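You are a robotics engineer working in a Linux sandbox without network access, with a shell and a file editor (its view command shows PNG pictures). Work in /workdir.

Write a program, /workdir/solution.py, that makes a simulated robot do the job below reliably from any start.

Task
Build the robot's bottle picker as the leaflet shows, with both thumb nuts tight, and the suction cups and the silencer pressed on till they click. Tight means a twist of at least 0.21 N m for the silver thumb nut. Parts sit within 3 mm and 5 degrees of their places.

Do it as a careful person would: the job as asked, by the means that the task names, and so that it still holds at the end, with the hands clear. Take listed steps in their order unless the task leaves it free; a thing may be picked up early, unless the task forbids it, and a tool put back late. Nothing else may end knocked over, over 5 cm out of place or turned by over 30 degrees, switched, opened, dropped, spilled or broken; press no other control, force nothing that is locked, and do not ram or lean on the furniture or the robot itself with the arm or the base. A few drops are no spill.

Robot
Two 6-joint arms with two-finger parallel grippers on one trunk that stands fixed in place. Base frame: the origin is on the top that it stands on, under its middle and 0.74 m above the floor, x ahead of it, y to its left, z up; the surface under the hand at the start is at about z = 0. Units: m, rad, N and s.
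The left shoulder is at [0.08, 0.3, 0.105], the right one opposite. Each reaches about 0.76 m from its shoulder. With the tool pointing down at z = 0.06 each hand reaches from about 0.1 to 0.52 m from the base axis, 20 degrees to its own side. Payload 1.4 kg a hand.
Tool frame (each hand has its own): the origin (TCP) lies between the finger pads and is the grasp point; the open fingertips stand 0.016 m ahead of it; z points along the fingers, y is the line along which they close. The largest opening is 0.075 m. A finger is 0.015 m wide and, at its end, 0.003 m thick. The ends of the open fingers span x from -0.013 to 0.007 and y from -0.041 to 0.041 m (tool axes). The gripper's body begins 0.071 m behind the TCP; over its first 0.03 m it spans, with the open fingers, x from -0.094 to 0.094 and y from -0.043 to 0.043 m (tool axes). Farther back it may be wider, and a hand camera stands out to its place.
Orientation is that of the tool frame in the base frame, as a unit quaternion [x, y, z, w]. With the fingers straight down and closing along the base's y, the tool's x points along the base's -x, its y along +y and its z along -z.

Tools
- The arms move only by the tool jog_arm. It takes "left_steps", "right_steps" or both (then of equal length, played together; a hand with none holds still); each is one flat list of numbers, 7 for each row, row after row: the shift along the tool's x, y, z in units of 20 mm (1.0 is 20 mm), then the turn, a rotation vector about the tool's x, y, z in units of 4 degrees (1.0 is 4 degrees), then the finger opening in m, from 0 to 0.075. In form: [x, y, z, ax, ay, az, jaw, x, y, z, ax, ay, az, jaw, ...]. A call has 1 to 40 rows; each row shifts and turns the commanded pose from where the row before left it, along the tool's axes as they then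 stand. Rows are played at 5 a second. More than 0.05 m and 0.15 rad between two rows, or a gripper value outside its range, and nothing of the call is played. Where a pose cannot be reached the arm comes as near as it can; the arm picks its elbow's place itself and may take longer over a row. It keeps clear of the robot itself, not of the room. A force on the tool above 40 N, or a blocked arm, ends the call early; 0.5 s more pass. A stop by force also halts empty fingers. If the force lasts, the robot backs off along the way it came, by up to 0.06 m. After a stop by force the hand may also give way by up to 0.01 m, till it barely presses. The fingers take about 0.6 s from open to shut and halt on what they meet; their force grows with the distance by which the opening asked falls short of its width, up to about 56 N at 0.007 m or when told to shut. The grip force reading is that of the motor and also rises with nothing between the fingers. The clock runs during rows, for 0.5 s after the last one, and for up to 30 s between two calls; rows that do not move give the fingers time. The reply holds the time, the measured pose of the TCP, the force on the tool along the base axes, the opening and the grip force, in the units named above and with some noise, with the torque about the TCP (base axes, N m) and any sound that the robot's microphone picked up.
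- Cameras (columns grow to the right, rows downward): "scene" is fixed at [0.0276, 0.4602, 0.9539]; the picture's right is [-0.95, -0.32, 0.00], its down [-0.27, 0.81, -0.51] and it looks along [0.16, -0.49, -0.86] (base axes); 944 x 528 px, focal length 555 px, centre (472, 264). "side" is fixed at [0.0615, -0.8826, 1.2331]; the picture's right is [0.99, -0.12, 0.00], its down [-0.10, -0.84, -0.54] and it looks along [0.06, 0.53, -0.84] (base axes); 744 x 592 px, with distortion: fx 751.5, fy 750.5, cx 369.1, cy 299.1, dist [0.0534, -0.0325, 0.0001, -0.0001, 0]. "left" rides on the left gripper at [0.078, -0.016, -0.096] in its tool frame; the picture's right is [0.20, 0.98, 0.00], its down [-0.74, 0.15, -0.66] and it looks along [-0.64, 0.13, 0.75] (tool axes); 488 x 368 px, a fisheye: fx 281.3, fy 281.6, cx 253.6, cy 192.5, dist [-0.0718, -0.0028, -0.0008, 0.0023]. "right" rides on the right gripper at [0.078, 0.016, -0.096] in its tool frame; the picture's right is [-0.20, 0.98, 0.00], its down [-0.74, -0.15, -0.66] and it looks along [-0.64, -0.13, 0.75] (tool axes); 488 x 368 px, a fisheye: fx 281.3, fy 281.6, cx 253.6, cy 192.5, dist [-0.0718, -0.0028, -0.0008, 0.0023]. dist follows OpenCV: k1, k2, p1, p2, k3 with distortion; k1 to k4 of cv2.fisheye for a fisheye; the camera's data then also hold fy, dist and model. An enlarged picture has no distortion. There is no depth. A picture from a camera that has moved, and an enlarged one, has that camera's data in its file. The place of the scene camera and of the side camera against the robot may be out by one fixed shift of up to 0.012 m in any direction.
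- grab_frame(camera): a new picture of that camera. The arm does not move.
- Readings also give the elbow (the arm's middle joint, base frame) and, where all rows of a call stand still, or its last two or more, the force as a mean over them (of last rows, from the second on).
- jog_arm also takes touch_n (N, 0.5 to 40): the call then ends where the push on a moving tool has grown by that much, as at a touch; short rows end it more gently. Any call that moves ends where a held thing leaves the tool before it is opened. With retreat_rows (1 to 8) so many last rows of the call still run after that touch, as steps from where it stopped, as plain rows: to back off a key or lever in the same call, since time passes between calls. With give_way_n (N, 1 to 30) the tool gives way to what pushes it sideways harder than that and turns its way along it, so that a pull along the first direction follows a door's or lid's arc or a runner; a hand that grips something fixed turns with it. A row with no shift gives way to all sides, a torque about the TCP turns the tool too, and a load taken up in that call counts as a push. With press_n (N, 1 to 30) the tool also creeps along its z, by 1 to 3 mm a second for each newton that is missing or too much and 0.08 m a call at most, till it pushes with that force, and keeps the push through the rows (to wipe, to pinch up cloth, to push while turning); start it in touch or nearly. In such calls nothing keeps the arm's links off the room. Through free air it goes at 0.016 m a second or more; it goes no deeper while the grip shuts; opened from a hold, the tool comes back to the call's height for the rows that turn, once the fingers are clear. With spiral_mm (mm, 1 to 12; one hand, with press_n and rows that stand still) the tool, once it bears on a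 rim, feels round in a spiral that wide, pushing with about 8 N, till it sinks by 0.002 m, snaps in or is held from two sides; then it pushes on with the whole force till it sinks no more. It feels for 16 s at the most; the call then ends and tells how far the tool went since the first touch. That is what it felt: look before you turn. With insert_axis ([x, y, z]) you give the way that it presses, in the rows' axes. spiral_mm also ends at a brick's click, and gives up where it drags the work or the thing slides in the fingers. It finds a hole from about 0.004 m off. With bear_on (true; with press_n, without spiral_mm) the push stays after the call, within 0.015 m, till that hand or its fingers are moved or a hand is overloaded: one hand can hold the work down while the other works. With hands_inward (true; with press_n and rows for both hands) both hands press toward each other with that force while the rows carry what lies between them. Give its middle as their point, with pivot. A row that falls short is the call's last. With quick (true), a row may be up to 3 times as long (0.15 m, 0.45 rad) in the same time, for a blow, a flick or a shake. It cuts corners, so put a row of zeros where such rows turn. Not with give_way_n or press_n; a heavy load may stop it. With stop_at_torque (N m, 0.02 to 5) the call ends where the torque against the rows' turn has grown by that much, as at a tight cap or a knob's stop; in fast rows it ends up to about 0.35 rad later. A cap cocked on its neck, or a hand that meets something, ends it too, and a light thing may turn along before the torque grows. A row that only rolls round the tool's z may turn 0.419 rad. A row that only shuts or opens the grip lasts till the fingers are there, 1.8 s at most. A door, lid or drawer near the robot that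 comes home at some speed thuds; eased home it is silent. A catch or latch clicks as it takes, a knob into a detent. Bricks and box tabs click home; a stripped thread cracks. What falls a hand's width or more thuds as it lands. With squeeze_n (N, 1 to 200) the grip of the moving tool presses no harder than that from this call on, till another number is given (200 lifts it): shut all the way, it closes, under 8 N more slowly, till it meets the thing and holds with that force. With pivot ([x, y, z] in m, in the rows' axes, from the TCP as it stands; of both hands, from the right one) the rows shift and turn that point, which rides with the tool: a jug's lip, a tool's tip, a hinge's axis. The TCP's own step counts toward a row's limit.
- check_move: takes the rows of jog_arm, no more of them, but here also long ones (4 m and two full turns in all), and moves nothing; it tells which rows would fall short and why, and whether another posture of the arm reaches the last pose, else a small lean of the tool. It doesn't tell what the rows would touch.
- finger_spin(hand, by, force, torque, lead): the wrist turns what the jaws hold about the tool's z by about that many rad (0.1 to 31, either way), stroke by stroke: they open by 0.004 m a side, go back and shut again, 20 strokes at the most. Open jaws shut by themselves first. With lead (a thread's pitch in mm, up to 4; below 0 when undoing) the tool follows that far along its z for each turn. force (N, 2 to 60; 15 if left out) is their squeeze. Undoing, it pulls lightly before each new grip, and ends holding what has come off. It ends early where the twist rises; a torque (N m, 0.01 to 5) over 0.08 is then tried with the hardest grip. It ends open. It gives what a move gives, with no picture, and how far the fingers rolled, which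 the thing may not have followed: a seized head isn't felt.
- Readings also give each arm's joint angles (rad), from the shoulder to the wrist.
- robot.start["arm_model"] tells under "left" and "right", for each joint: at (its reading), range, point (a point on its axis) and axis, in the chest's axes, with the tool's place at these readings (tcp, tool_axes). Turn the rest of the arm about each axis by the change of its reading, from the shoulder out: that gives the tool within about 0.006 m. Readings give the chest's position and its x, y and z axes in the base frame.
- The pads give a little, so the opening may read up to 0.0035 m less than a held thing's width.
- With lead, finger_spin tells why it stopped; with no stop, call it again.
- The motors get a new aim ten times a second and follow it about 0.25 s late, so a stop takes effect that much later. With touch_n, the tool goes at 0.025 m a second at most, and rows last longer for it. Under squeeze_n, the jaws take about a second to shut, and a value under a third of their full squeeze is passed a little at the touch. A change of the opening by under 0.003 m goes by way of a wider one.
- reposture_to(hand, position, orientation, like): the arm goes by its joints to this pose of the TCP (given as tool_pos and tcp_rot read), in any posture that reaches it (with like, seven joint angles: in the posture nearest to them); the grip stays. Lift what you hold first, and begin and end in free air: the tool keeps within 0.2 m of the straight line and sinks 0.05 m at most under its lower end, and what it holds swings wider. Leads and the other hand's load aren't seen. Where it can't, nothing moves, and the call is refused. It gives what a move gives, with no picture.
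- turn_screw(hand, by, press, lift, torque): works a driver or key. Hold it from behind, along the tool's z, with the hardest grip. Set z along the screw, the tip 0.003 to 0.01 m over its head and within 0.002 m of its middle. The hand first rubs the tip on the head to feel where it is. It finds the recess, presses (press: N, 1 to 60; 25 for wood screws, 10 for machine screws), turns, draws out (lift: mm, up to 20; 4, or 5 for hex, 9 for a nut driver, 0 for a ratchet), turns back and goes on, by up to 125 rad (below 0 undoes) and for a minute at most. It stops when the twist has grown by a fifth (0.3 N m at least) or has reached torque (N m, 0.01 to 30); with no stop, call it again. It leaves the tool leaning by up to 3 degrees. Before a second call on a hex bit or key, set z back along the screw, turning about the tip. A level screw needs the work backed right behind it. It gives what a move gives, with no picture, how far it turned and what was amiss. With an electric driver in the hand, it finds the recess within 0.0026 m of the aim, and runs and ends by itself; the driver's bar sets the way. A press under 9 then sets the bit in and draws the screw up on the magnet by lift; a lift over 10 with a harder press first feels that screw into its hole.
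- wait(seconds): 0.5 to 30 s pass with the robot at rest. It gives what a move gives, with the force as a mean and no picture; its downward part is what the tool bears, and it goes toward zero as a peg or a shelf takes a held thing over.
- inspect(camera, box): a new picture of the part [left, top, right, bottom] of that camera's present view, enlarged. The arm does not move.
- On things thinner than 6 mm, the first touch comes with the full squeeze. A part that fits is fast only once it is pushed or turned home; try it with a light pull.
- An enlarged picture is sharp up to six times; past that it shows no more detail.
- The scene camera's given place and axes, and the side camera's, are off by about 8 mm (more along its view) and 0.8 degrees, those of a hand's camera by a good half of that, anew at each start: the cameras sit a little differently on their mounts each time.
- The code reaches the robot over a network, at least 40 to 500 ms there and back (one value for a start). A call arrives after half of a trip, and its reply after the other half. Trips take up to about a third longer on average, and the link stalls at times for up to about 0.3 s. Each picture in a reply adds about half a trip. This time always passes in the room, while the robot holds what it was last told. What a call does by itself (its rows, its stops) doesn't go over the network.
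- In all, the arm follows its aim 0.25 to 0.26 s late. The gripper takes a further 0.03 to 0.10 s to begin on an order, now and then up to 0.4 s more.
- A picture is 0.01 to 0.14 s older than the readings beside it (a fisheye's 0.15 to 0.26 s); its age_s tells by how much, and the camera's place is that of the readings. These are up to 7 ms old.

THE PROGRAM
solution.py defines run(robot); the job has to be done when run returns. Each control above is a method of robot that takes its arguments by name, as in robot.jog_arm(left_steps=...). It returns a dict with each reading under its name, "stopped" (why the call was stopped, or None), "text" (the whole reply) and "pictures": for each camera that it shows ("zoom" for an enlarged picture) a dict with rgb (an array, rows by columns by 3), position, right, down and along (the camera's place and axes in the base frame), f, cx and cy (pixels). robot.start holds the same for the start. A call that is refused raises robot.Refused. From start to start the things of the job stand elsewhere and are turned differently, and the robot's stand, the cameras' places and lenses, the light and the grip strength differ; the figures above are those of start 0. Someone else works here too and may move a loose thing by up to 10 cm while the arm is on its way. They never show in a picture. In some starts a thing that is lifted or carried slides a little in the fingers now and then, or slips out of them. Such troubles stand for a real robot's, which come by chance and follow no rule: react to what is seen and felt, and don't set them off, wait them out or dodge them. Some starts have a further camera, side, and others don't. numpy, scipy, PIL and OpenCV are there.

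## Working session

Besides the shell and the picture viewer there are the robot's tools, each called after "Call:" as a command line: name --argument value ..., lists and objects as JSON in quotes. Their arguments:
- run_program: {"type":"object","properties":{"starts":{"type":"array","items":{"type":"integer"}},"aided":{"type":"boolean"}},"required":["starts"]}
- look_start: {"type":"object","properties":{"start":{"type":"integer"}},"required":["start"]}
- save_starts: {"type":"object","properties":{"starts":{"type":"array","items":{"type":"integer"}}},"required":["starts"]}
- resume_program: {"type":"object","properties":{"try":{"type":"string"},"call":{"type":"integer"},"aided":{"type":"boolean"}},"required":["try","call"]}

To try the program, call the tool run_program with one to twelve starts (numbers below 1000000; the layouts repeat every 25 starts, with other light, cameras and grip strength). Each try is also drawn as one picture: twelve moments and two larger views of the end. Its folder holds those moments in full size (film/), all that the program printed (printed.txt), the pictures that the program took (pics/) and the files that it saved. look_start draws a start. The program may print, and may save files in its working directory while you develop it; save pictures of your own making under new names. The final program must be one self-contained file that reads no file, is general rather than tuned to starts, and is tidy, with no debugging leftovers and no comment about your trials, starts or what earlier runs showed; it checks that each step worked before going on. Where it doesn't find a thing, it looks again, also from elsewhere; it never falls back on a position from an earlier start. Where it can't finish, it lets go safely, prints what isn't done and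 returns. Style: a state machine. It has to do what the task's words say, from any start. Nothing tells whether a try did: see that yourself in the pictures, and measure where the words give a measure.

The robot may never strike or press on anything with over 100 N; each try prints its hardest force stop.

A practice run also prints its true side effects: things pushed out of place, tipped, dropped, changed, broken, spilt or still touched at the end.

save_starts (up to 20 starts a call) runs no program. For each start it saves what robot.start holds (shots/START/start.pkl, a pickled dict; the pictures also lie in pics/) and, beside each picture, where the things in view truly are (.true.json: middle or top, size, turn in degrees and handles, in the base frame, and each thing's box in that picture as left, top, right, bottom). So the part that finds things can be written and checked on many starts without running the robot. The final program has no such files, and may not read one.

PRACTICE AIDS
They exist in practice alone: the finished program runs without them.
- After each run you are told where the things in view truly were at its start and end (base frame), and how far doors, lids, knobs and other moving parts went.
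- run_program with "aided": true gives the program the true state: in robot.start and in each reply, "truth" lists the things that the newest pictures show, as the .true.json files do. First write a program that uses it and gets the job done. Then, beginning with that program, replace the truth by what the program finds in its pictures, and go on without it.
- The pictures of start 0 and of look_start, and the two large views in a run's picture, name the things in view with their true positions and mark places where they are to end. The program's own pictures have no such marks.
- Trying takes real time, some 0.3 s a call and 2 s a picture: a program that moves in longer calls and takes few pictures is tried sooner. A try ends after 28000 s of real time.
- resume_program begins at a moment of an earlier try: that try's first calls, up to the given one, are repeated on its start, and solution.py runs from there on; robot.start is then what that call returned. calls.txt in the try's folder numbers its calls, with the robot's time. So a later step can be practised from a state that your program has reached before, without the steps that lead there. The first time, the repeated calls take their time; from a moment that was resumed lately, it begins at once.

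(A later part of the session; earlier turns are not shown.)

View /workdir/pics/m1.png

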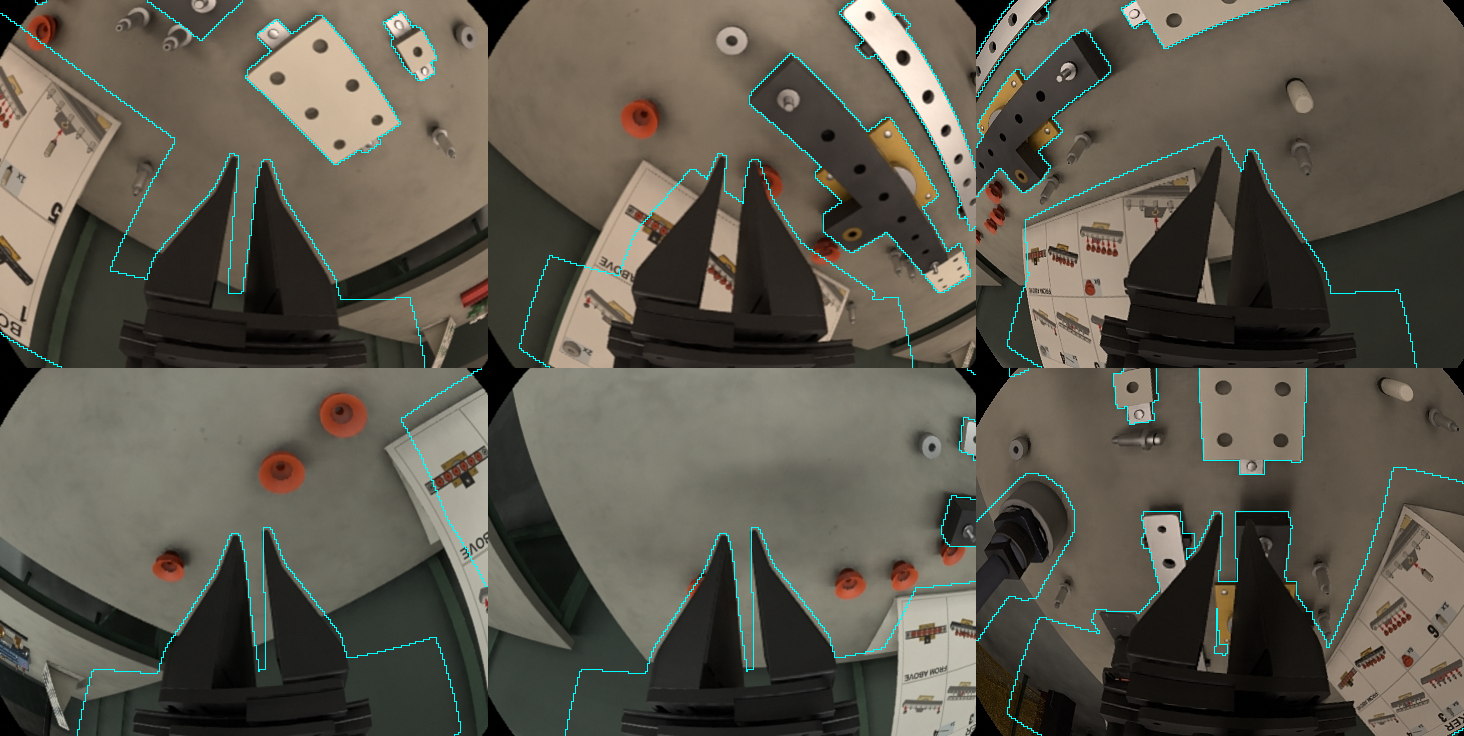

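```bash
cd /workdir && ls -la . src exp dev && wc -l src/*.py exp/*.py dev/*.py
```

```text
.:
total 96
drwxr-xr-x  9 agent agent  4096 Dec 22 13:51 .
drwxr-xr-x 22 root  root   4096 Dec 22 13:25 ..
drwxr-xr-x  3 agent agent  4096 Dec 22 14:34 dev
drwxr-xr-x  2 agent agent  4096 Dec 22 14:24 exp
drwxr-xr-x  2 agent agent  4096 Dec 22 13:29 pics
drwxr-xr-x 21 agent agent  4096 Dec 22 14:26 runs
drwxr-xr-x 14 agent agent  4096 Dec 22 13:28 shots
-rw-r--r--  1 agent agent 55212 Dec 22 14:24 solution.py
drwxr-xr-x  2 agent agent  4096 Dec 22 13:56 src
drwxr-xr-x  3 agent agent  4096 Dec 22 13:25 start0

dev:
total 160
drwxr-xr-x 3 agent agent  4096 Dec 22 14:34 .
drwxr-xr-x 9 agent agent  4096 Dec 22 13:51 ..
-rw-r--r-- 1 agent agent  3673 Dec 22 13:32 base0.py
-rw-r--r-- 1 agent agent  1340 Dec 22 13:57 build.py
-rw-r--r-- 1 agent agent  2032 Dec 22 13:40 cam0.py
-rw-r--r-- 1 agent agent  1498 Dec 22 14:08 devlog.py
-rw-r--r-- 1 agent agent  5166 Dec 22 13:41 fit0.py
-rw-r--r-- 1 agent agent  1967 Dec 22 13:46 lathe0.py
-rw-r--r-- 1 agent agent 48328 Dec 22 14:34 lib.py
-rw-r--r-- 1 agent agent   739 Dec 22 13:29 mont.py
-rw-r--r-- 1 agent agent  2348 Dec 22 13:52 off.py
drwxr-xr-x 2 agent agent  4096 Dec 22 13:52 old
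-rw-r--r-- 1 agent agent  1055 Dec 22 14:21 show.py
-rw-r--r-- 1 agent agent   604 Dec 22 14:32 sv.py
-rw-r--r-- 1 agent agent   891 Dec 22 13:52 t1.py
-rw-r--r-- 1 agent agent   318 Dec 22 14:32 t10.py
-rw-r--r-- 1 agent agent  1570 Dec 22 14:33 t11.py
-rw-r--r-- 1 agent agent   994 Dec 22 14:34 t12.py
-rw-r--r-- 1 agent agent   746 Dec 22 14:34 t13.py
-rw-r--r-- 1 agent agent  1117 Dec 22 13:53 t2.py
-rw-r--r-- 1 agent agent  1176 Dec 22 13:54 t3.py
-rw-r--r-- 1 agent agent  1377 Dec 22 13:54 t4.py
-rw-r--r-- 1 agent agent  1032 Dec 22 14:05 t5.py
-rw-r--r-- 1 agent agent   509 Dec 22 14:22 t6.py
-rw-r--r-- 1 agent agent  1785 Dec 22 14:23 t7.py
-rw-r--r-- 1 agent agent  1148 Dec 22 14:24 t8.py
-rw-r--r-- 1 agent agent   966 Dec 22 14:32 t9.py
-rw-r--r-- 1 agent agent   542 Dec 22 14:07 tr.py

exp:
total 40
drwxr-xr-x 2 agent agent 4096 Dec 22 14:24 .
drwxr-xr-x 9 agent agent 4096 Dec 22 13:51 ..
-rw-r--r-- 1 agent agent 6590 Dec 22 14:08 common.py
-rw-r--r-- 1 agent agent  598 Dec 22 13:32 e1.py
-rw-r--r-- 1 agent agent 1723 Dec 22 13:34 e2.py
-rw-r--r-- 1 agent agent 1557 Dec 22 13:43 e3.py
-rw-r--r-- 1 agent agent  762 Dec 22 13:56 e4.py
-rw-r--r-- 1 agent agent 2722 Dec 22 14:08 e5.py
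-rw-r--r-- 1 agent agent 1906 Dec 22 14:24 e6.py

src:
total 68
drwxr-xr-x 2 agent agent  4096 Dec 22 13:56 .
drwxr-xr-x 9 agent agent  4096 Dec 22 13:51 ..
-rw-r--r-- 1 agent agent  4746 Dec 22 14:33 a_base.py
-rw-r--r-- 1 agent agent  9661 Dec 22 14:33 b_shapes.py
-rw-r--r-- 1 agent agent 14743 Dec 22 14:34 c_vision.py
-rw-r--r-- 1 agent agent 10818 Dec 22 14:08 d_hand.py
-rw-r--r-- 1 agent agent  8251 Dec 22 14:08 e_world.py
   162 src/a_base.py
   182 src/b_shapes.py
   278 src/c_vision.py
   232 src/d_hand.py
   182 src/e_world.py
   101 exp/common.py
    10 exp/e1.py
    34 exp/e2.py
    28 exp/e3.py
    16 exp/e4.py
    46 exp/e5.py
    24 exp/e6.py
    73 dev/base0.py
    21 dev/build.py
    39 dev/cam0.py
    27 dev/devlog.py
    78 dev/fit0.py
    27 dev/lathe0.py
  1048 dev/lib.py
    15 dev/mont.py
    46 dev/off.py
    20 dev/show.py
     8 dev/sv.py
    18 dev/t1.py
     8 dev/t10.py
    25 dev/t11.py
    14 dev/t12.py
    11 dev/t13.py
    21 dev/t2.py
    20 dev/t3.py
    24 dev/t4.py
    15 dev/t5.py
     9 dev/t6.py
    30 dev/t7.py
    16 dev/t8.py
    14 dev/t9.py
     9 dev/tr.py
  2931 total
```

```bash
cd /workdir && cat src/a_base.py src/b_shapes.py
```

```text
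"""Builds the bottle picker: stems, keeper plate, thumb nuts, silencer, suction cups.

Lengths are in metres unless a table is scaled by MM. Poses are 4x4 matrices in the cell frame: its
origin lies on the table under the middle of the manifold bar, x points to the leaflet, z up.
"""
import itertools
from collections import namedtuple

import cv2
import numpy as np
from scipy.optimize import least_squares
from scipy.spatial import ConvexHull
from scipy.spatial.transform import Rotation

MM = 1e-3
DEG = np.pi / 180
UP = np.array([0.0, 0.0, 1.0])


# ------------------------------------------------------------------------------------------ geometry

def rot_x(a):
    c, s = np.cos(a), np.sin(a)
    return np.array([[1, 0, 0], [0, c, -s], [0, s, c]])


def rot_y(a):
    c, s = np.cos(a), np.sin(a)
    return np.array([[c, 0, s], [0, 1, 0], [-s, 0, c]])


def rot_z(a):
    c, s = np.cos(a), np.sin(a)
    return np.array([[c, -s, 0], [s, c, 0], [0, 0, 1]])


def rot_exp(vector):
    return cv2.Rodrigues(np.asarray(vector, float))[0]


def rot_log(matrix):
    return Rotation.from_matrix(matrix[:3, :3]).as_rotvec()


def norm(v):
    return np.linalg.norm(v, axis=-1)


def unit(v):
    return v / (norm(v)[..., None] + 1e-12)


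def angle_between(a, b):
    return np.arctan2(norm(np.cross(a, b)), np.dot(a, b))


def swing(a, b):
    """The smallest rotation that takes direction a to direction b."""
    axis = np.cross(a, b)
    if norm(axis) < 1e-9:
        axis = np.cross(a, [0.6, 0.8, 0.0])
    return rot_exp(unit(axis) * angle_between(a, b))


def pose(rotation=np.eye(3), position=(0, 0, 0)):
    T = np.eye(4)
    T[:3, :3], T[:3, 3] = rotation, position
    return T


def shift(x=0.0, y=0.0, z=0.0):
    return pose(position=(x, y, z))


def twist(x):
    """Pose from a rotation vector followed by a shift."""
    return pose(rot_exp(x[:3]), x[3:6])


def untwist(T):
    return np.r_[rot_log(T), T[:3, 3]]


def inverse(T):
    return pose(T[:3, :3].T, -T[:3, :3].T @ T[:3, 3])


def apply(T, points):
    return np.asarray(points) @ T[:3, :3].T + T[:3, 3]


def turned(T, rotation, about=None):
    """T rotated in the outer frame about a point, by default its own origin."""
    about = T[:3, 3] if about is None else about
    return pose(rotation, about - rotation @ about) @ T


def blend(A, B, t):
    turn = rot_log(A[:3, :3].T @ B[:3, :3])
    return pose(A[:3, :3] @ rot_exp(turn * t), A[:3, 3] + t * (B[:3, 3] - A[:3, 3]))


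def wrap(angle):
    return (angle + np.pi) % (2 * np.pi) - np.pi


class Solid:
    """A convex body, used for lines of sight and for clearances."""

    def __init__(self, corners, planes=None):
        self.corners = np.asarray(corners, float)
        if planes is None:
            planes = np.unique(ConvexHull(self.corners).equations.round(7), axis=0)
        self.planes = planes
        self.centre, self.low, self.high = self.corners.mean(0), self.corners.min(0), self.corners.max(0)
        self.radius = norm(self.corners - self.centre).max()

    def at(self, T):
        normals = self.planes[:, :3] @ T[:3, :3].T
        return Solid(apply(T, self.corners), np.c_[normals, self.planes[:, 3] - normals @ T[:3, 3]])

    def distance(self, points):
        return (points @ self.planes[:, :3].T + self.planes[:, 3]).max(-1)

    def hides(self, points, eye):
        outside = points @ self.planes[:, :3].T + self.planes[:, 3]
        rate = (eye - points) @ self.planes[:, :3].T + 1e-12
        crossing = -outside / rate
        enter = np.where(rate < 0, crossing, 0).max(-1)
        leave = np.where(rate > 0, crossing, 1).min(-1)
        return leave > np.maximum(enter, 0) + 1e-4


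def box(xs, ys, zs):
    return Solid(np.array(list(itertools.product(xs, ys, zs))) * MM)


def rod(a, b, radius):
    a, b = np.asarray(a, float), np.asarray(b, float)
    turns = np.arange(12) * np.pi / 6
    ring = radius * np.c_[np.cos(turns), np.sin(turns), 0 * turns] @ swing(UP, b - a).T
    return Solid(np.vstack([a + ring, b + ring]))


def lattice(xs, ys, zs, spacing):
    """Points on the faces of a box given in mm."""
    axes = [np.linspace(a, b, int((b - a) / spacing) + 2) for a, b in (xs, ys, zs)]
    points = np.array(list(itertools.product(*axes)))
    return points[((points == points.min(0)) | (points == points.max(0))).any(1)] * MM


def hidden(points, eye, solids):
    """Which points the solids hide from the eye."""
    out = np.zeros(len(points), bool)
    if len(points):
        rays = unit(points - eye)
        for solid in solids:
            to = solid.centre - eye
            near = to @ to - np.maximum(rays @ to, 0) ** 2 < solid.radius ** 2
            if near.any():
                out[near] |= solid.hides(points[near], eye)
    return out
# ------------------------------------------------------------------------- shapes of parts and fixture
# An edge table has one row per sample: point (3), tangent (3), colour (3). The colour weights give a
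# channel that is higher to the left of the tangent; zeros mean that any change of colour counts.

ANY = np.zeros(3)
LIGHT = np.ones(3) / 3
DARK = -LIGHT
YELLOW = np.array([0.6, 0.4, -1.0])


def ring_edge(centre, radius, count, colour=ANY):
    a = np.arange(count) * 2 * np.pi / count
    points = (np.array(centre) + radius * np.c_[np.cos(a), np.sin(a), 0 * a]) * MM
    return np.c_[points, -np.sin(a), np.cos(a), 0 * a, np.tile(colour, (count, 1))]


def line_edge(a, b, count, colour=ANY):
    a, b = np.array(a) * MM, np.array(b) * MM
    t = (np.arange(count)[:, None] + 1) / (count + 1)
    return np.c_[a + t * (b - a), np.tile(np.r_[unit(b - a), colour], (count, 1))]


def border_edge(xs, ys, z, colour, spacing=9):
    corners = np.array([(xs[0], ys[0], z), (xs[1], ys[0], z), (xs[1], ys[1], z), (xs[0], ys[1], z)], float)
    return np.vstack([line_edge(a, b, int(norm(b - a) / spacing), colour)
                      for a, b in zip(corners, np.roll(corners, -1, 0))])


def far_side(border, eye):
    """The part of a top face's border that stands against the background."""
    return border[(np.cross(border[:, 3:6], UP) * unit(eye - border[:, :3])).sum(1) < -0.02]


def place_edges(T, edges):
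    return np.c_[apply(T, edges[:, :3]), edges[:, 3:6] @ T[:3, :3].T, edges[:, 6:]]


class Lathe:
    """A turned part. Its frame has the origin in its foot and z along its axis; tables are (r, z) in mm."""

    def __init__(self, name, outer, rings, hull, grip, tilts, bore=()):
        self.name, self.tilts = name, np.array(tilts) * DEG
        self.outer, self.bore = np.array(outer) * MM, np.reshape(bore, (-1, 2)) * MM
        self.radius, self.height = self.outer.max(0)
        self.width, self.grip = 2 * grip[0] * MM, grip[1] * MM
        self.rings = np.vstack([ring_edge((0, 0, z), r, int(14 + 2.5 * r)) for r, z in rings])
        self.solids = [rod(UP * low * MM, UP * high * MM, r * MM) for r, low, high in hull]
        self.points = np.vstack([solid.corners[::2] for solid in self.solids])
        self.flanks = np.array([(*(a + t * (b - a)), (b[0] - a[0]) / (b[1] - a[1]))
                                for a, b in zip(self.outer, self.outer[1:]) if b[1] - a[1] > 2.5 * MM
                                for t in np.linspace(0, 1, int(norm(b - a) / (2 * MM)) + 2)[1:-1]])

    def resting(self, rotation):
        """The height of its middle when it lies on the table, turned by a rotation."""
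        r, z = self.outer.T
        return (r * np.hypot(*rotation[:2, 2]) - (z - self.height / 2) * rotation[2, 2]).max()

    def edges(self, eye):
        """Rims and silhouette as seen from a point given in the part's frame."""
        r, z, slope = self.flanks.T
        cosine = (r + slope * (eye[2] - z)) / (np.hypot(eye[0], eye[1]) + 1e-9)
        r, z, slope, cosine = (v[abs(cosine) < 0.9] for v in (r, z, slope, cosine))
        tables = [self.rings]
        for side in (-1, 1):
            a = np.arctan2(eye[1], eye[0]) + side * np.arccos(cosine)
            out = np.c_[np.cos(a), np.sin(a)]
            tables.append(np.c_[out * r[:, None], z, unit(np.c_[out * slope[:, None], 1 + 0 * z]),
                                np.zeros((len(z), 3))])
        edges = np.vstack(tables)
        steps = np.linspace(0.6, 7.2, 30)[:, None] ** 2 * MM
        ray = edges[:, None, :3] + unit(eye - edges[:, None, :3]) * steps
        r, z = np.hypot(ray[..., 0], ray[..., 1]), ray[..., 2]
        inside = r < np.interp(z, self.outer[:, 1], self.outer[:, 0], left=0, right=0) - 0.1 * MM
        if len(self.bore):
            hollow = r < np.interp(z, self.bore[:, 1], self.bore[:, 0]) + 0.1 * MM
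            within = (z > 0) & (z < self.height)
            inside = np.where(hollow[:, :1], ~hollow & within, inside)
        return edges[~inside.any(1)]


STEM = Lathe("cup stem",
             [(5.4, 0), (6, 1), (6, 13), (11, 13), (11, 17), (7, 17), (7, 44.2), (6.2, 45.2), (4, 45.2),
              (4, 52.3), (2.8, 54.3)],
             rings=[(5.4, 0), (6, 5), (6, 7), (11, 13), (11, 17), (7, 17), (6.2, 45.2), (4, 45.2),
                    (2.8, 54.3), (1.75, 54.3)],
             hull=[(6, 0, 13), (11, 13, 17), (7, 17, 45), (4, 45, 54.3)], grip=(7, 37), tilts=(98, 68))
SILENCER = Lathe("silencer",
                 [(4.2, 0), (5, 1), (5, 11), (9.3, 11), (9.3, 17.2), (8.9, 17.2), (8.9, 48), (7.25, 50.8)],
                 rings=[(4.2, 0), (9.3, 11.2), (8.9, 17.3), (7.25, 50.8)],
                 hull=[(5, 0, 11), (9.3, 11, 50.8)], grip=(9, 36), tilts=(90, 180))
NUT = Lathe("thumb nut", [(8, 0), (8, 5.6), (13.9, 5.6), (13.9, 15.4), (13.2, 16)],
            rings=[(8, 0), (5.15, 0), (13.8, 5.7), (13.2, 16), (5.15, 16)],
            hull=[(8, 0, 5.6), (14, 5.6, 16)], grip=(14, 20), tilts=(42, 90, 180))
CUP = Lathe("suction cup", [(11, 0), (11, 10.3), (19.1, 15.1), (13.5, 19.4), (21.15, 26.7)],
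            rings=[(11, 0), (4.4, 0), (19.1, 15.1), (21.15, 26.7), (10.55, 19.1), (4.4, 11.5)],
            hull=[(11, 0, 12), (21, 12, 26.7)], grip=(20, 25), tilts=(62, 84, 180),
            bore=[(4.4, 0), (4.4, 11.5), (15.5, 15.1), (10.55, 19.1), (21.15, 26.7)])
STUD = Lathe("stud", [(9.5, 0), (9.5, 4), (4, 4), (4, 19.5), (3, 20.5)], rings=[(9.5, 4), (4, 19.5)],
             hull=[(9.5, 0, 4), (4, 4, 20.5)], grip=(4, 12), tilts=())

HOLES = (-125, -75, -25, 25, 75, 125)
STUDS = (-175, 175)
PORT = 60
BAR_TOP = 45


class Plate:
    """The keeper plate. Its frame has the origin in the middle of its underside and y along it."""
    name, width, grip, height = "keeper plate", 40 * MM, 8 * MM, 8 * MM
    solids = [box((-19.7, 19.7), (-192.7, 192.7), (0, 7.7))]
    points = lattice((-20, 20), (-193, 193), (0, 8), 14)
    holes = np.vstack([ring_edge((0, y, 8), 7.7, 20, DARK) for y in HOLES]
                      + [ring_edge((0, y, 8), 4.6, 12, DARK) for y in STUDS])
    border = border_edge((-20, 20), (-193, 193), 8, LIGHT)

    def edges(self, eye):
        return np.vstack([self.holes, far_side(self.border, eye)])


KEEPER = Plate()
KEEPER_REST = shift(-105 * MM, 0, 12 * MM)

FIXTURE_RINGS = np.vstack(
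    [ring_edge((0, y, BAR_TOP), 6.05, 20, DARK) for y in HOLES]
    + [ring_edge((PORT, 0, BAR_TOP), 12, 24, YELLOW), ring_edge((PORT, 0, BAR_TOP), 6.1, 12, -YELLOW)]
    + [ring_edge((x, y, 18), 6.3, 12, DARK) for x in (-35, 15) for y in (270, 320, 370)])
FIXTURE_BORDERS = np.vstack([
    border_edge((-26, 26), (-194.7, 194.7), BAR_TOP, DARK), border_edge((26, 81.8), (-29.8, 29.8), BAR_TOP, DARK),
    border_edge((-54.8, 54.8), (-74.7, 74.7), 7.5, YELLOW), border_edge((-55, 35), (250, 390), 18, LIGHT),
    border_edge((-133, -97), (312, 348), 15, LIGHT)])
FIXTURE_BORDERS = FIXTURE_BORDERS[box((24, 28), (-32, 32), (40, 50)).distance(FIXTURE_BORDERS[:, :3]) > 0]
FIXTURE_SOLIDS = (
    [box((-25.7, 25.7), (-194.4, 194.4), (18, 44.7)), box((0, 81.5), (-29.5, 29.5), (18, 44.7)),
     box((-54.5, 54.5), (-74.4, 74.4), (0, 7.2)), rod(UP * 7 * MM, UP * 18 * MM, 41 * MM),
     box((-54.7, 34.7), (250.3, 389.7), (0, 17.7)), box((-22, 2), (230, 410), (0, 4)),
     box((-132.7, -97.3), (312.3, 347.7), (0, 14.7)), box((-127, -103), (292, 368), (0, 4))]
    + [box((-135, -75), (y - 6, y + 6), (0, 11.7)) for y in (-149, 149)]
    + [rod((0, y * MM, 45 * MM), (0, y * MM, top * MM), r * MM) for y in STUDS for r, top in ((9.5, 49), (4, 66))])
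LEAFLET = Solid(np.array([(x, y, z) for x, z in ((152, 0), (304, 268), (330, 0)) for y in (-180, 250)]) * MM)
TABLE = np.array([(-400, -700), (395, 700)]) * MM


def fixture_edges(eye):
    return np.vstack([FIXTURE_RINGS, far_side(FIXTURE_BORDERS, eye)])


# The gripper, in the tool frame. A finger's y counts from its pad; rows are (z, back x, front x, thickness).
FINGER = [(14, -5.5, 5.44, 2.82), (-13.5, -26, 5.69, 7.62), (-51, -62, 6.03, 23.17), (-71, -92, 6, 25)]
FINGER_SOLIDS = {side: [Solid(np.array([(x, side * y, z + 1) for z, back, front, thick in pair
                                        for x in (back - 1, front + 1) for y in (0.3, thick + 1)]) * MM)
                        for pair in zip(FINGER, FINGER[1:])] for side in (-1, 1)}
PALM = box((-92, 8), (-62, 62), (-95, -60))


def gripper_solids(opening):
    return [PALM] + [s.at(shift(y=side * opening / 2)) for side in (-1, 1) for s in FINGER_SOLIDS[side]]


def finger_points():
    z, back, front, thick = np.transpose(FINGER[::-1])
    return np.array([(x, y, level) for level in (16, 11, 6, 0, -7, -14, -22, -31, -41, -51, -61, -71)
                     for x in np.linspace(np.interp(level, z, back), 6, 3 + (16 - level) // 11)
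                     for y in (0, np.interp(level, z, thick))]) * MM


FINGER_POINTS = finger_points()
BODY_POINTS = np.vstack([lattice((-97, 10), (-48, 48), (-104, -69), 17), lattice((20, 100), (-36, 36), (-125, -76), 19),
                         lattice((-95, 5), (-40, 40), (-200, -125), 30)])


def gripper_points(opening):
    finger = FINGER_POINTS + (0, opening / 2, 0)
    return np.vstack([finger, finger * (1, -1, 1), BODY_POINTS])


def finger_edges(opening):
    """The outline of both fingers as the hand's own camera sees it."""
    tip, knee, root = (np.array([front, thick + opening / 2 / MM, z]) for z, _, front, thick in FINGER[:3])
    mirror = np.array([1, -1, 1])
    spans = [(tip - (0, 1.7, 0), tip, 3), (tip, knee, 14), (knee, (knee + root) / 2, 12)]
    return np.vstack([line_edge(b, a, n, DARK) for a, b, n in spans]
                     + [line_edge(a * mirror, b * mirror, n, DARK) for a, b, n in spans])
```

```bash
cd /workdir && cat src/c_vision.py
```

```text
# -------------------------------------------------------------------------------------------- vision

Fit = namedtuple("Fit", "x information count support")


def sample(image, pixels):
    pixels = np.asarray(pixels, np.float32)
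    values = cv2.remap(image, pixels.reshape(len(pixels), -1, 2), None, cv2.INTER_LINEAR,
                       borderMode=cv2.BORDER_REPLICATE)
    return values.reshape(pixels.shape[:-1] + image.shape[2:])


def pixel_grid(reach, step):
    line = np.arange(-int(reach / step), int(reach / step) + 1) * step
    return np.stack(np.meshgrid(line, line), -1).reshape(-1, 2).astype(np.float32)


class View:
    """A picture with its lens. `given` is the reported camera pose (base frame), `T` the estimated one."""

    def __init__(self, picture):
        self.rgb = picture["rgb"][..., :3]
        self.image = self.rgb.astype(np.float32)
        self.size = np.array(self.rgb.shape[1::-1])
        u, _, vt = np.linalg.svd(np.array([picture["right"], picture["down"], picture["along"]], float).T)
        self.given = self.T = pose(u @ vt, picture["position"])
        self.focal = np.array([picture["f"], picture.get("fy", picture["f"])], float)
        self.centre = np.array([picture["cx"], picture["cy"]]) - 0.5
        self.fisheye = picture.get("model") == "fisheye"
        k = np.zeros(5) if picture.get("dist") is None else np.array(picture["dist"], float)
        self.warp = np.r_[k[3::-1], 1] if self.fisheye else np.r_[k[[4, 1, 0]], 1]
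        self.fields = {}

    @property
    def eye(self):
        return self.T[:3, 3]

    def lens(self, points):
        """Pixels of points in the camera frame."""
        off = np.hypot(points[..., 0], points[..., 1]) + 1e-12
        r = np.arctan2(off, points[..., 2])
        if not self.fisheye:
            r = np.tan(np.minimum(r, 1.5))
        scale = r * np.polyval(self.warp, np.minimum(r * r, 1.5)) / off
        return points[..., :2] * scale[..., None] * self.focal + self.centre

    def pixels(self, points):
        return self.lens(apply(inverse(self.T), points))

    def rays(self, pixels):
        m = (np.asarray(pixels, float) - self.centre) / self.focal
        r = bent = norm(m)
        for _ in range(6):
            r = bent / np.polyval(self.warp, np.minimum(r * r, 1.5))
        a = (r if self.fisheye else np.arctan(r))[..., None]
        return np.concatenate([unit(m) * np.sin(a), np.cos(a)], -1) @ self.T[:3, :3].T

    def on_plane(self, pixels, z):
        rays = self.rays(pixels)
        return self.eye + rays * (z - self.eye[2]) / np.minimum(rays[..., 2:], -1e-3)

    def inside(self, pixels, border=3):
        ok = ((pixels > border) & (pixels < self.size - 1 - border)).all(-1)
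        return ok & (norm(pixels - self.centre) < 0.94 * self.focal[0]) if self.fisheye else ok

    def scale(self, point):
        """Pixels per metre at a point."""
        across = unit(np.cross(point - self.eye, self.T[:3, 1])) * MM
        return norm(self.pixels(point + across) - self.pixels(point)) / MM

    def trace(self, C, edges):
        """Pixels and left-hand normals of edges whose frame has the pose C in the camera."""
        pixels = self.lens(apply(C, edges[:, :3]))
        along = unit(self.lens(apply(C, edges[:, :3] + 1e-5 * edges[:, 3:6])) - pixels)
        return pixels, along[:, ::-1] * (1, -1)

    def field(self, blur):
        """Edge direction as a doubled angle; its length nears 1 where an edge stands out of the grain."""
        if blur not in self.fields:
            smooth = cv2.GaussianBlur(np.sqrt(self.image + 8), (0, 0), blur)
            gx, gy = cv2.Scharr(smooth, -1, 1, 0), cv2.Scharr(smooth, -1, 0, 1)
            xx, yy, xy = (gx * gx).sum(-1), (gy * gy).sum(-1), (gx * gy).sum(-1)
            floor = max(12 * np.percentile((xx + yy)[::3, ::3], 35), 3 / blur ** 2)
            self.fields[blur] = np.dstack([xx - yy, 2 * xy]) / (xx + yy + np.float32(floor))[..., None]
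        return self.fields[blur]

    def slide(self, C, edges, offsets, blur):
        """How well the edges match the picture at each pixel offset, from -1 to 1; all directions count alike."""
        pixels, normals = self.trace(C, edges)
        ok = self.inside(pixels)
        if ok.sum() < 8:
            return np.zeros(len(offsets))
        rarity = ((normals[ok] @ normals[ok].T) ** 16).sum(1) ** -0.8
        nx, ny = (normals[ok].T * np.sqrt(rarity / rarity.mean())).astype(np.float32)
        found = sample(self.field(blur), pixels[ok, None].astype(np.float32) + offsets)
        return ((nx * nx - ny * ny) @ found[..., 0] + 2 * nx * ny @ found[..., 1]) / (ok.sum() + 5)

    def find_edges(self, pixels, normals, colours, reach):
        """Offsets along the normals to the picture's edges, and which of them were found."""
        steps = np.arange(-reach - 1.5, reach + 1.6, 0.5)
        line = pixels[:, None] + steps[:, None] * normals[:, None]
        along = normals[:, None, ::-1] * (1, -1)
        profile = sum(sample(self.image, line + k * along) for k in (-1, 0, 1)) / 3
        change, steps = profile[:, 4:] - profile[:, :-4], steps[2:-2]
        strength = np.where(colours.any(1)[:, None], (change * colours[:, None]).sum(-1), norm(change) / 1.7)
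        before, peak, after = strength[:, :-2], strength[:, 1:-1], strength[:, 2:]
        merit = np.sqrt(np.maximum(peak, 0)) * np.exp(-0.5 * (steps[1:-1] / reach) ** 2)
        merit *= (peak >= before) & (peak >= after) & (peak > 3.5)
        rows, best = np.arange(len(pixels)), merit.argmax(1)
        a, b, c = before[rows, best], peak[rows, best], after[rows, best]
        return steps[best + 1] + 0.25 * (a - c) / np.minimum(a - 2 * b + c, -1e-6), merit[rows, best] > 0

    def fit(self, edges_at, pose_at, sigma, reaches, start=None):
        """Fits parameters with zero-mean priors so that a model's edges lie on the picture's.

        pose_at(x) is the model's pose in the camera and edges_at(x) its visible edges.
        """
        sigma = np.asarray(sigma, float)
        x = np.zeros(len(sigma)) if start is None else np.array(start, float)
        result = Fit(x, np.zeros((len(x), len(x))), 0, 0.0)
        for reach in reaches:
            edges = edges_at(x)
            pixels, normals = self.trace(pose_at(x), edges)
            ok = self.inside(pixels)
            if ok.sum() < 8:
                break
            edges, pixels, normals = edges[ok], pixels[ok], normals[ok]
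            offsets, found = self.find_edges(pixels, normals, edges[:, 6:], reach)
            slopes = np.array([((self.lens(apply(pose_at(x + 1e-5 * e), edges[:, :3])) - pixels) * normals).sum(1)
                               for e in np.eye(len(x))]).T / 1e-5
            step = np.zeros(len(x))
            for width in np.geomspace(reach / 2, max(reach / 6, 0.4), 5):
                weight = found / (1 + ((offsets - slopes @ step) / width) ** 2) / max(width, 0.6) ** 2
                information = slopes.T @ (slopes * weight[:, None])
                step = np.linalg.solve(information + np.diag(sigma ** -2),
                                       slopes.T @ (weight * offsets) - x / sigma ** 2)
            x = x + step
            agree = found & (abs(offsets - slopes @ step) < 0.8)
            result = Fit(x, information, int(agree.sum()), float(agree.mean()))
        return result


def seen_edges(shape, T, eye, solids):
    """A part's edges, in its own frame, that neither it nor the solids hide."""
    edges = shape.edges(apply(inverse(T), eye))
    return edges[~hidden(apply(T, edges[:, :3]), eye, solids)]


def peaks(scores, places, apart, count):
    """Indices of the best scores whose places lie apart from each other."""
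    scores, found = np.array(scores, float), []
    while len(found) < count and np.isfinite(scores).any():
        found.append(int(scores.argmax()))
        scores[norm(places - places[found[-1]]) < apart] = -np.inf
    return found


def locate_camera(view, landmarks, turn, move):
    """Corrects view.T, uncertain by about `turn` and `move`, on landmarks(eye). Returns the fit."""
    guess, starts, reaches = view.T, [np.zeros(6)], (3, 2, 2)
    edges = landmarks(view.eye)
    edges = edges[view.inside(view.pixels(edges[:, :3]))]
    if len(edges) < 20:
        return Fit(starts[0], np.zeros((6, 6)), 0, 0.0)
    distance = np.median(norm(edges[:, :3] - view.eye))
    doubt = 2.5 * view.focal[0] * np.hypot(turn, move / distance)
    if doubt > 3:
        offsets = pixel_grid(min(doubt, 80), 2)
        rolls = np.arange(-round(turn / 0.015), round(turn / 0.015) + 1) * 0.03
        zooms = np.arange(-round(move / distance / 0.03), round(move / distance / 0.03) + 1) * 0.04 * distance
        trials = [twist([0, 0, roll, 0, 0, zoom]) for roll in rolls for zoom in zooms]
        scores = np.array([view.slide(inverse(guess @ trial), edges[::1 + len(edges) // 250], offsets, 2.0)
                           for trial in trials])
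        starts = [untwist(trials[scores[:, k].argmax()] @ twist([*(offsets[k] / view.focal)[::-1] * (1, -1), 0, 0, 0, 0]))
                  for k in peaks(scores.max(0), offsets, 14, min(len(rolls), 8))]
        reaches = (10, 8, 6, 4, 3, 2, 2)[0 if len(rolls) > 1 else 2:]
    fit = max((view.fit(lambda x: landmarks(apply(guess, x[3:])), lambda x: inverse(guess @ twist(x)),
                        [turn] * 3 + [move] * 3, reaches, start) for start in starts),
              key=lambda fit: fit.count * fit.support)
    view.T = guess @ twist(fit.x)
    return fit


def find_cell(view, landmarks):
    """Looks for the fixture all over the table in a fixed camera's picture. Sets view.T; returns the fit."""
    places = np.stack(np.meshgrid(np.arange(0.15, 0.55, 0.005), np.arange(-0.45, 0.45, 0.005), 0), -1).reshape(-1, 3)
    trials = []
    for yaw in np.arange(-20, 21, 4) * DEG:
        scores = []
        for strip in np.array_split(places, 9):
            view.T = inverse(pose(rot_z(yaw), strip.mean(0))) @ view.given
            edges = landmarks(view.eye)[::3]
            nx, ny = view.trace(inverse(view.T), edges)[1].T
            pixels = view.pixels(edges[:, None, :3] + (strip - strip.mean(0)) @ rot_z(yaw))
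            found = sample(view.field(1.8), pixels) * view.inside(pixels)[..., None]
            scores.extend(((nx * nx - ny * ny) @ found[..., 0] + 2 * nx * ny @ found[..., 1]) / len(edges))
        trials += [(scores[k], yaw, k) for k in peaks(scores, places, 0.02, 4)]
    results = []
    for _, yaw, k in sorted(trials)[-6:]:
        view.T = inverse(pose(rot_z(yaw), places[k])) @ view.given
        guess = view.T
        fit = view.fit(lambda x: landmarks(view.eye), lambda x: inverse(guess @ twist(x)),
                       [0.015] * 3 + [0.02] * 3, (5, 4, 3, 2, 2))
        results.append((fit, guess @ twist(fit.x)))
    fit, view.T = max(results, key=lambda result: result[0].count)
    return fit


def locate_part(view, shape, guess, sigma, solids, search=0.0, axes=np.eye(3)):
    """Fits a part's pose. sigma is its uncertainty as a twist about its middle, along the given axes.

    With a search it is first slid over the picture by up to that many metres. Returns the pose and the fit.
    """
    middle = pose(axes, apply(guess, UP * shape.height / 2))
    camera, scale, body = inverse(view.T), view.scale(middle[:3, 3]), inverse(middle) @ guess

    def pose_at(x):
        return middle @ twist(x) @ body

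    def edges_at(x):
        return seen_edges(shape, pose_at(x), view.eye, solids)

    start = np.zeros(6)
    if search:
        loose = np.array(sigma[3:])
        for reach, step, blur in ((search * scale, max(2, search * scale / 30), 2.0), (5, 1, 1.2)):
            offsets = pixel_grid(reach, step)
            offset = offsets[view.slide(camera @ pose_at(start), edges_at(start), offsets, blur).argmax()]
            goal = view.pixels(apply(middle, start[3:])) + offset
            for _ in range(3):
                here = view.pixels(apply(middle, start[3:]))
                slopes = (view.pixels(apply(middle, start[3:] + MM * np.eye(3))) - here).T / MM
                start[3:] += loose * (np.linalg.pinv(slopes * loose) @ (goal - here))
    fit = view.fit(edges_at, lambda x: camera @ pose_at(x), sigma,
                   [max(2, k * scale * MM) for k in (1.2, 0.8, 0.5, 0.3, 0.3)], start)
    return pose_at(fit.x), fit


def match(view, shape, T, solids):
    """How well a part at a pose explains the picture: near 1 if it is there, near 0 on the bare table."""
    blur = round(float(np.clip(view.scale(T[:3, 3]) * 0.35 * MM, 0.7, 1.6)), 1)
    return view.slide(inverse(view.T) @ T, seen_edges(shape, T, view.eye, solids), pixel_grid(0, 1), blur)[0]


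def identify(view, shapes, point, solids, reach=0.028):
    """Which of the shapes stands or lies near a point, and how. Returns match, shape and pose."""
    pixel, camera, scale = view.pixels(point), inverse(view.T), view.scale(point)
    blur = max(1, round(scale * 0.7 * MM))
    offsets, merit, best = pixel_grid(reach * scale, 1.2 * blur), 0.0, (0.0, None, None)
    for standing in (True, False):
        for shape in shapes:
            trials, foot = [], shift(z=-shape.height / 2)
            for tilt in [0] if standing else shape.tilts:
                for yaw in np.arange(0, 360 if 0 < tilt < 3 else 1, 6 if shape.height > 0.04 else 15) * DEG:
                    rotation = rot_z(yaw) @ rot_y(tilt)
                    height = shape.resting(rotation)
                    T = pose(rotation, view.on_plane(pixel, height)) @ foot
                    scores = view.slide(camera @ T, seen_edges(shape, T, view.eye, [])[::2], offsets, blur)
                    trials += [(scores[k], pose(rotation, view.on_plane(pixel + offsets[k], height)) @ foot)
                               for k in peaks(scores, offsets, 4 * blur, 3 if standing else 1)]
            for _, T in sorted(trials, key=lambda trial: -trial[0])[:5]:
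                T = refine(view, shape, T, solids)
                score, middle = match(view, shape, T, solids), apply(T, UP * shape.height / 2)
                evidence = (score - (0.25 if standing else 0.3)) * len(seen_edges(shape, T, view.eye, solids)) ** 0.5
                if evidence > merit and all(solid.distance(middle) > 0 for solid in solids):
                    merit, best = evidence, (score, shape, T)
        if best[0] > 0.65:
            break
    return best


def refine(view, shape, T, solids, search=0.0):
    """The pose of a part on the table, from a guess."""
    if T[2, 2] > 0.97:
        return locate_part(view, shape, shift(*T[:3, 3]), (0.02, 0.02, 1e-4, 0.02, 0.02, 0.002), solids, search)[0]
    for reach in (search, 0.0):
        T = locate_part(view, shape, T, (0.12, 0.12, 0.12, 0.02, 0.02, 0.003), solids, reach)[0]
    return T
```

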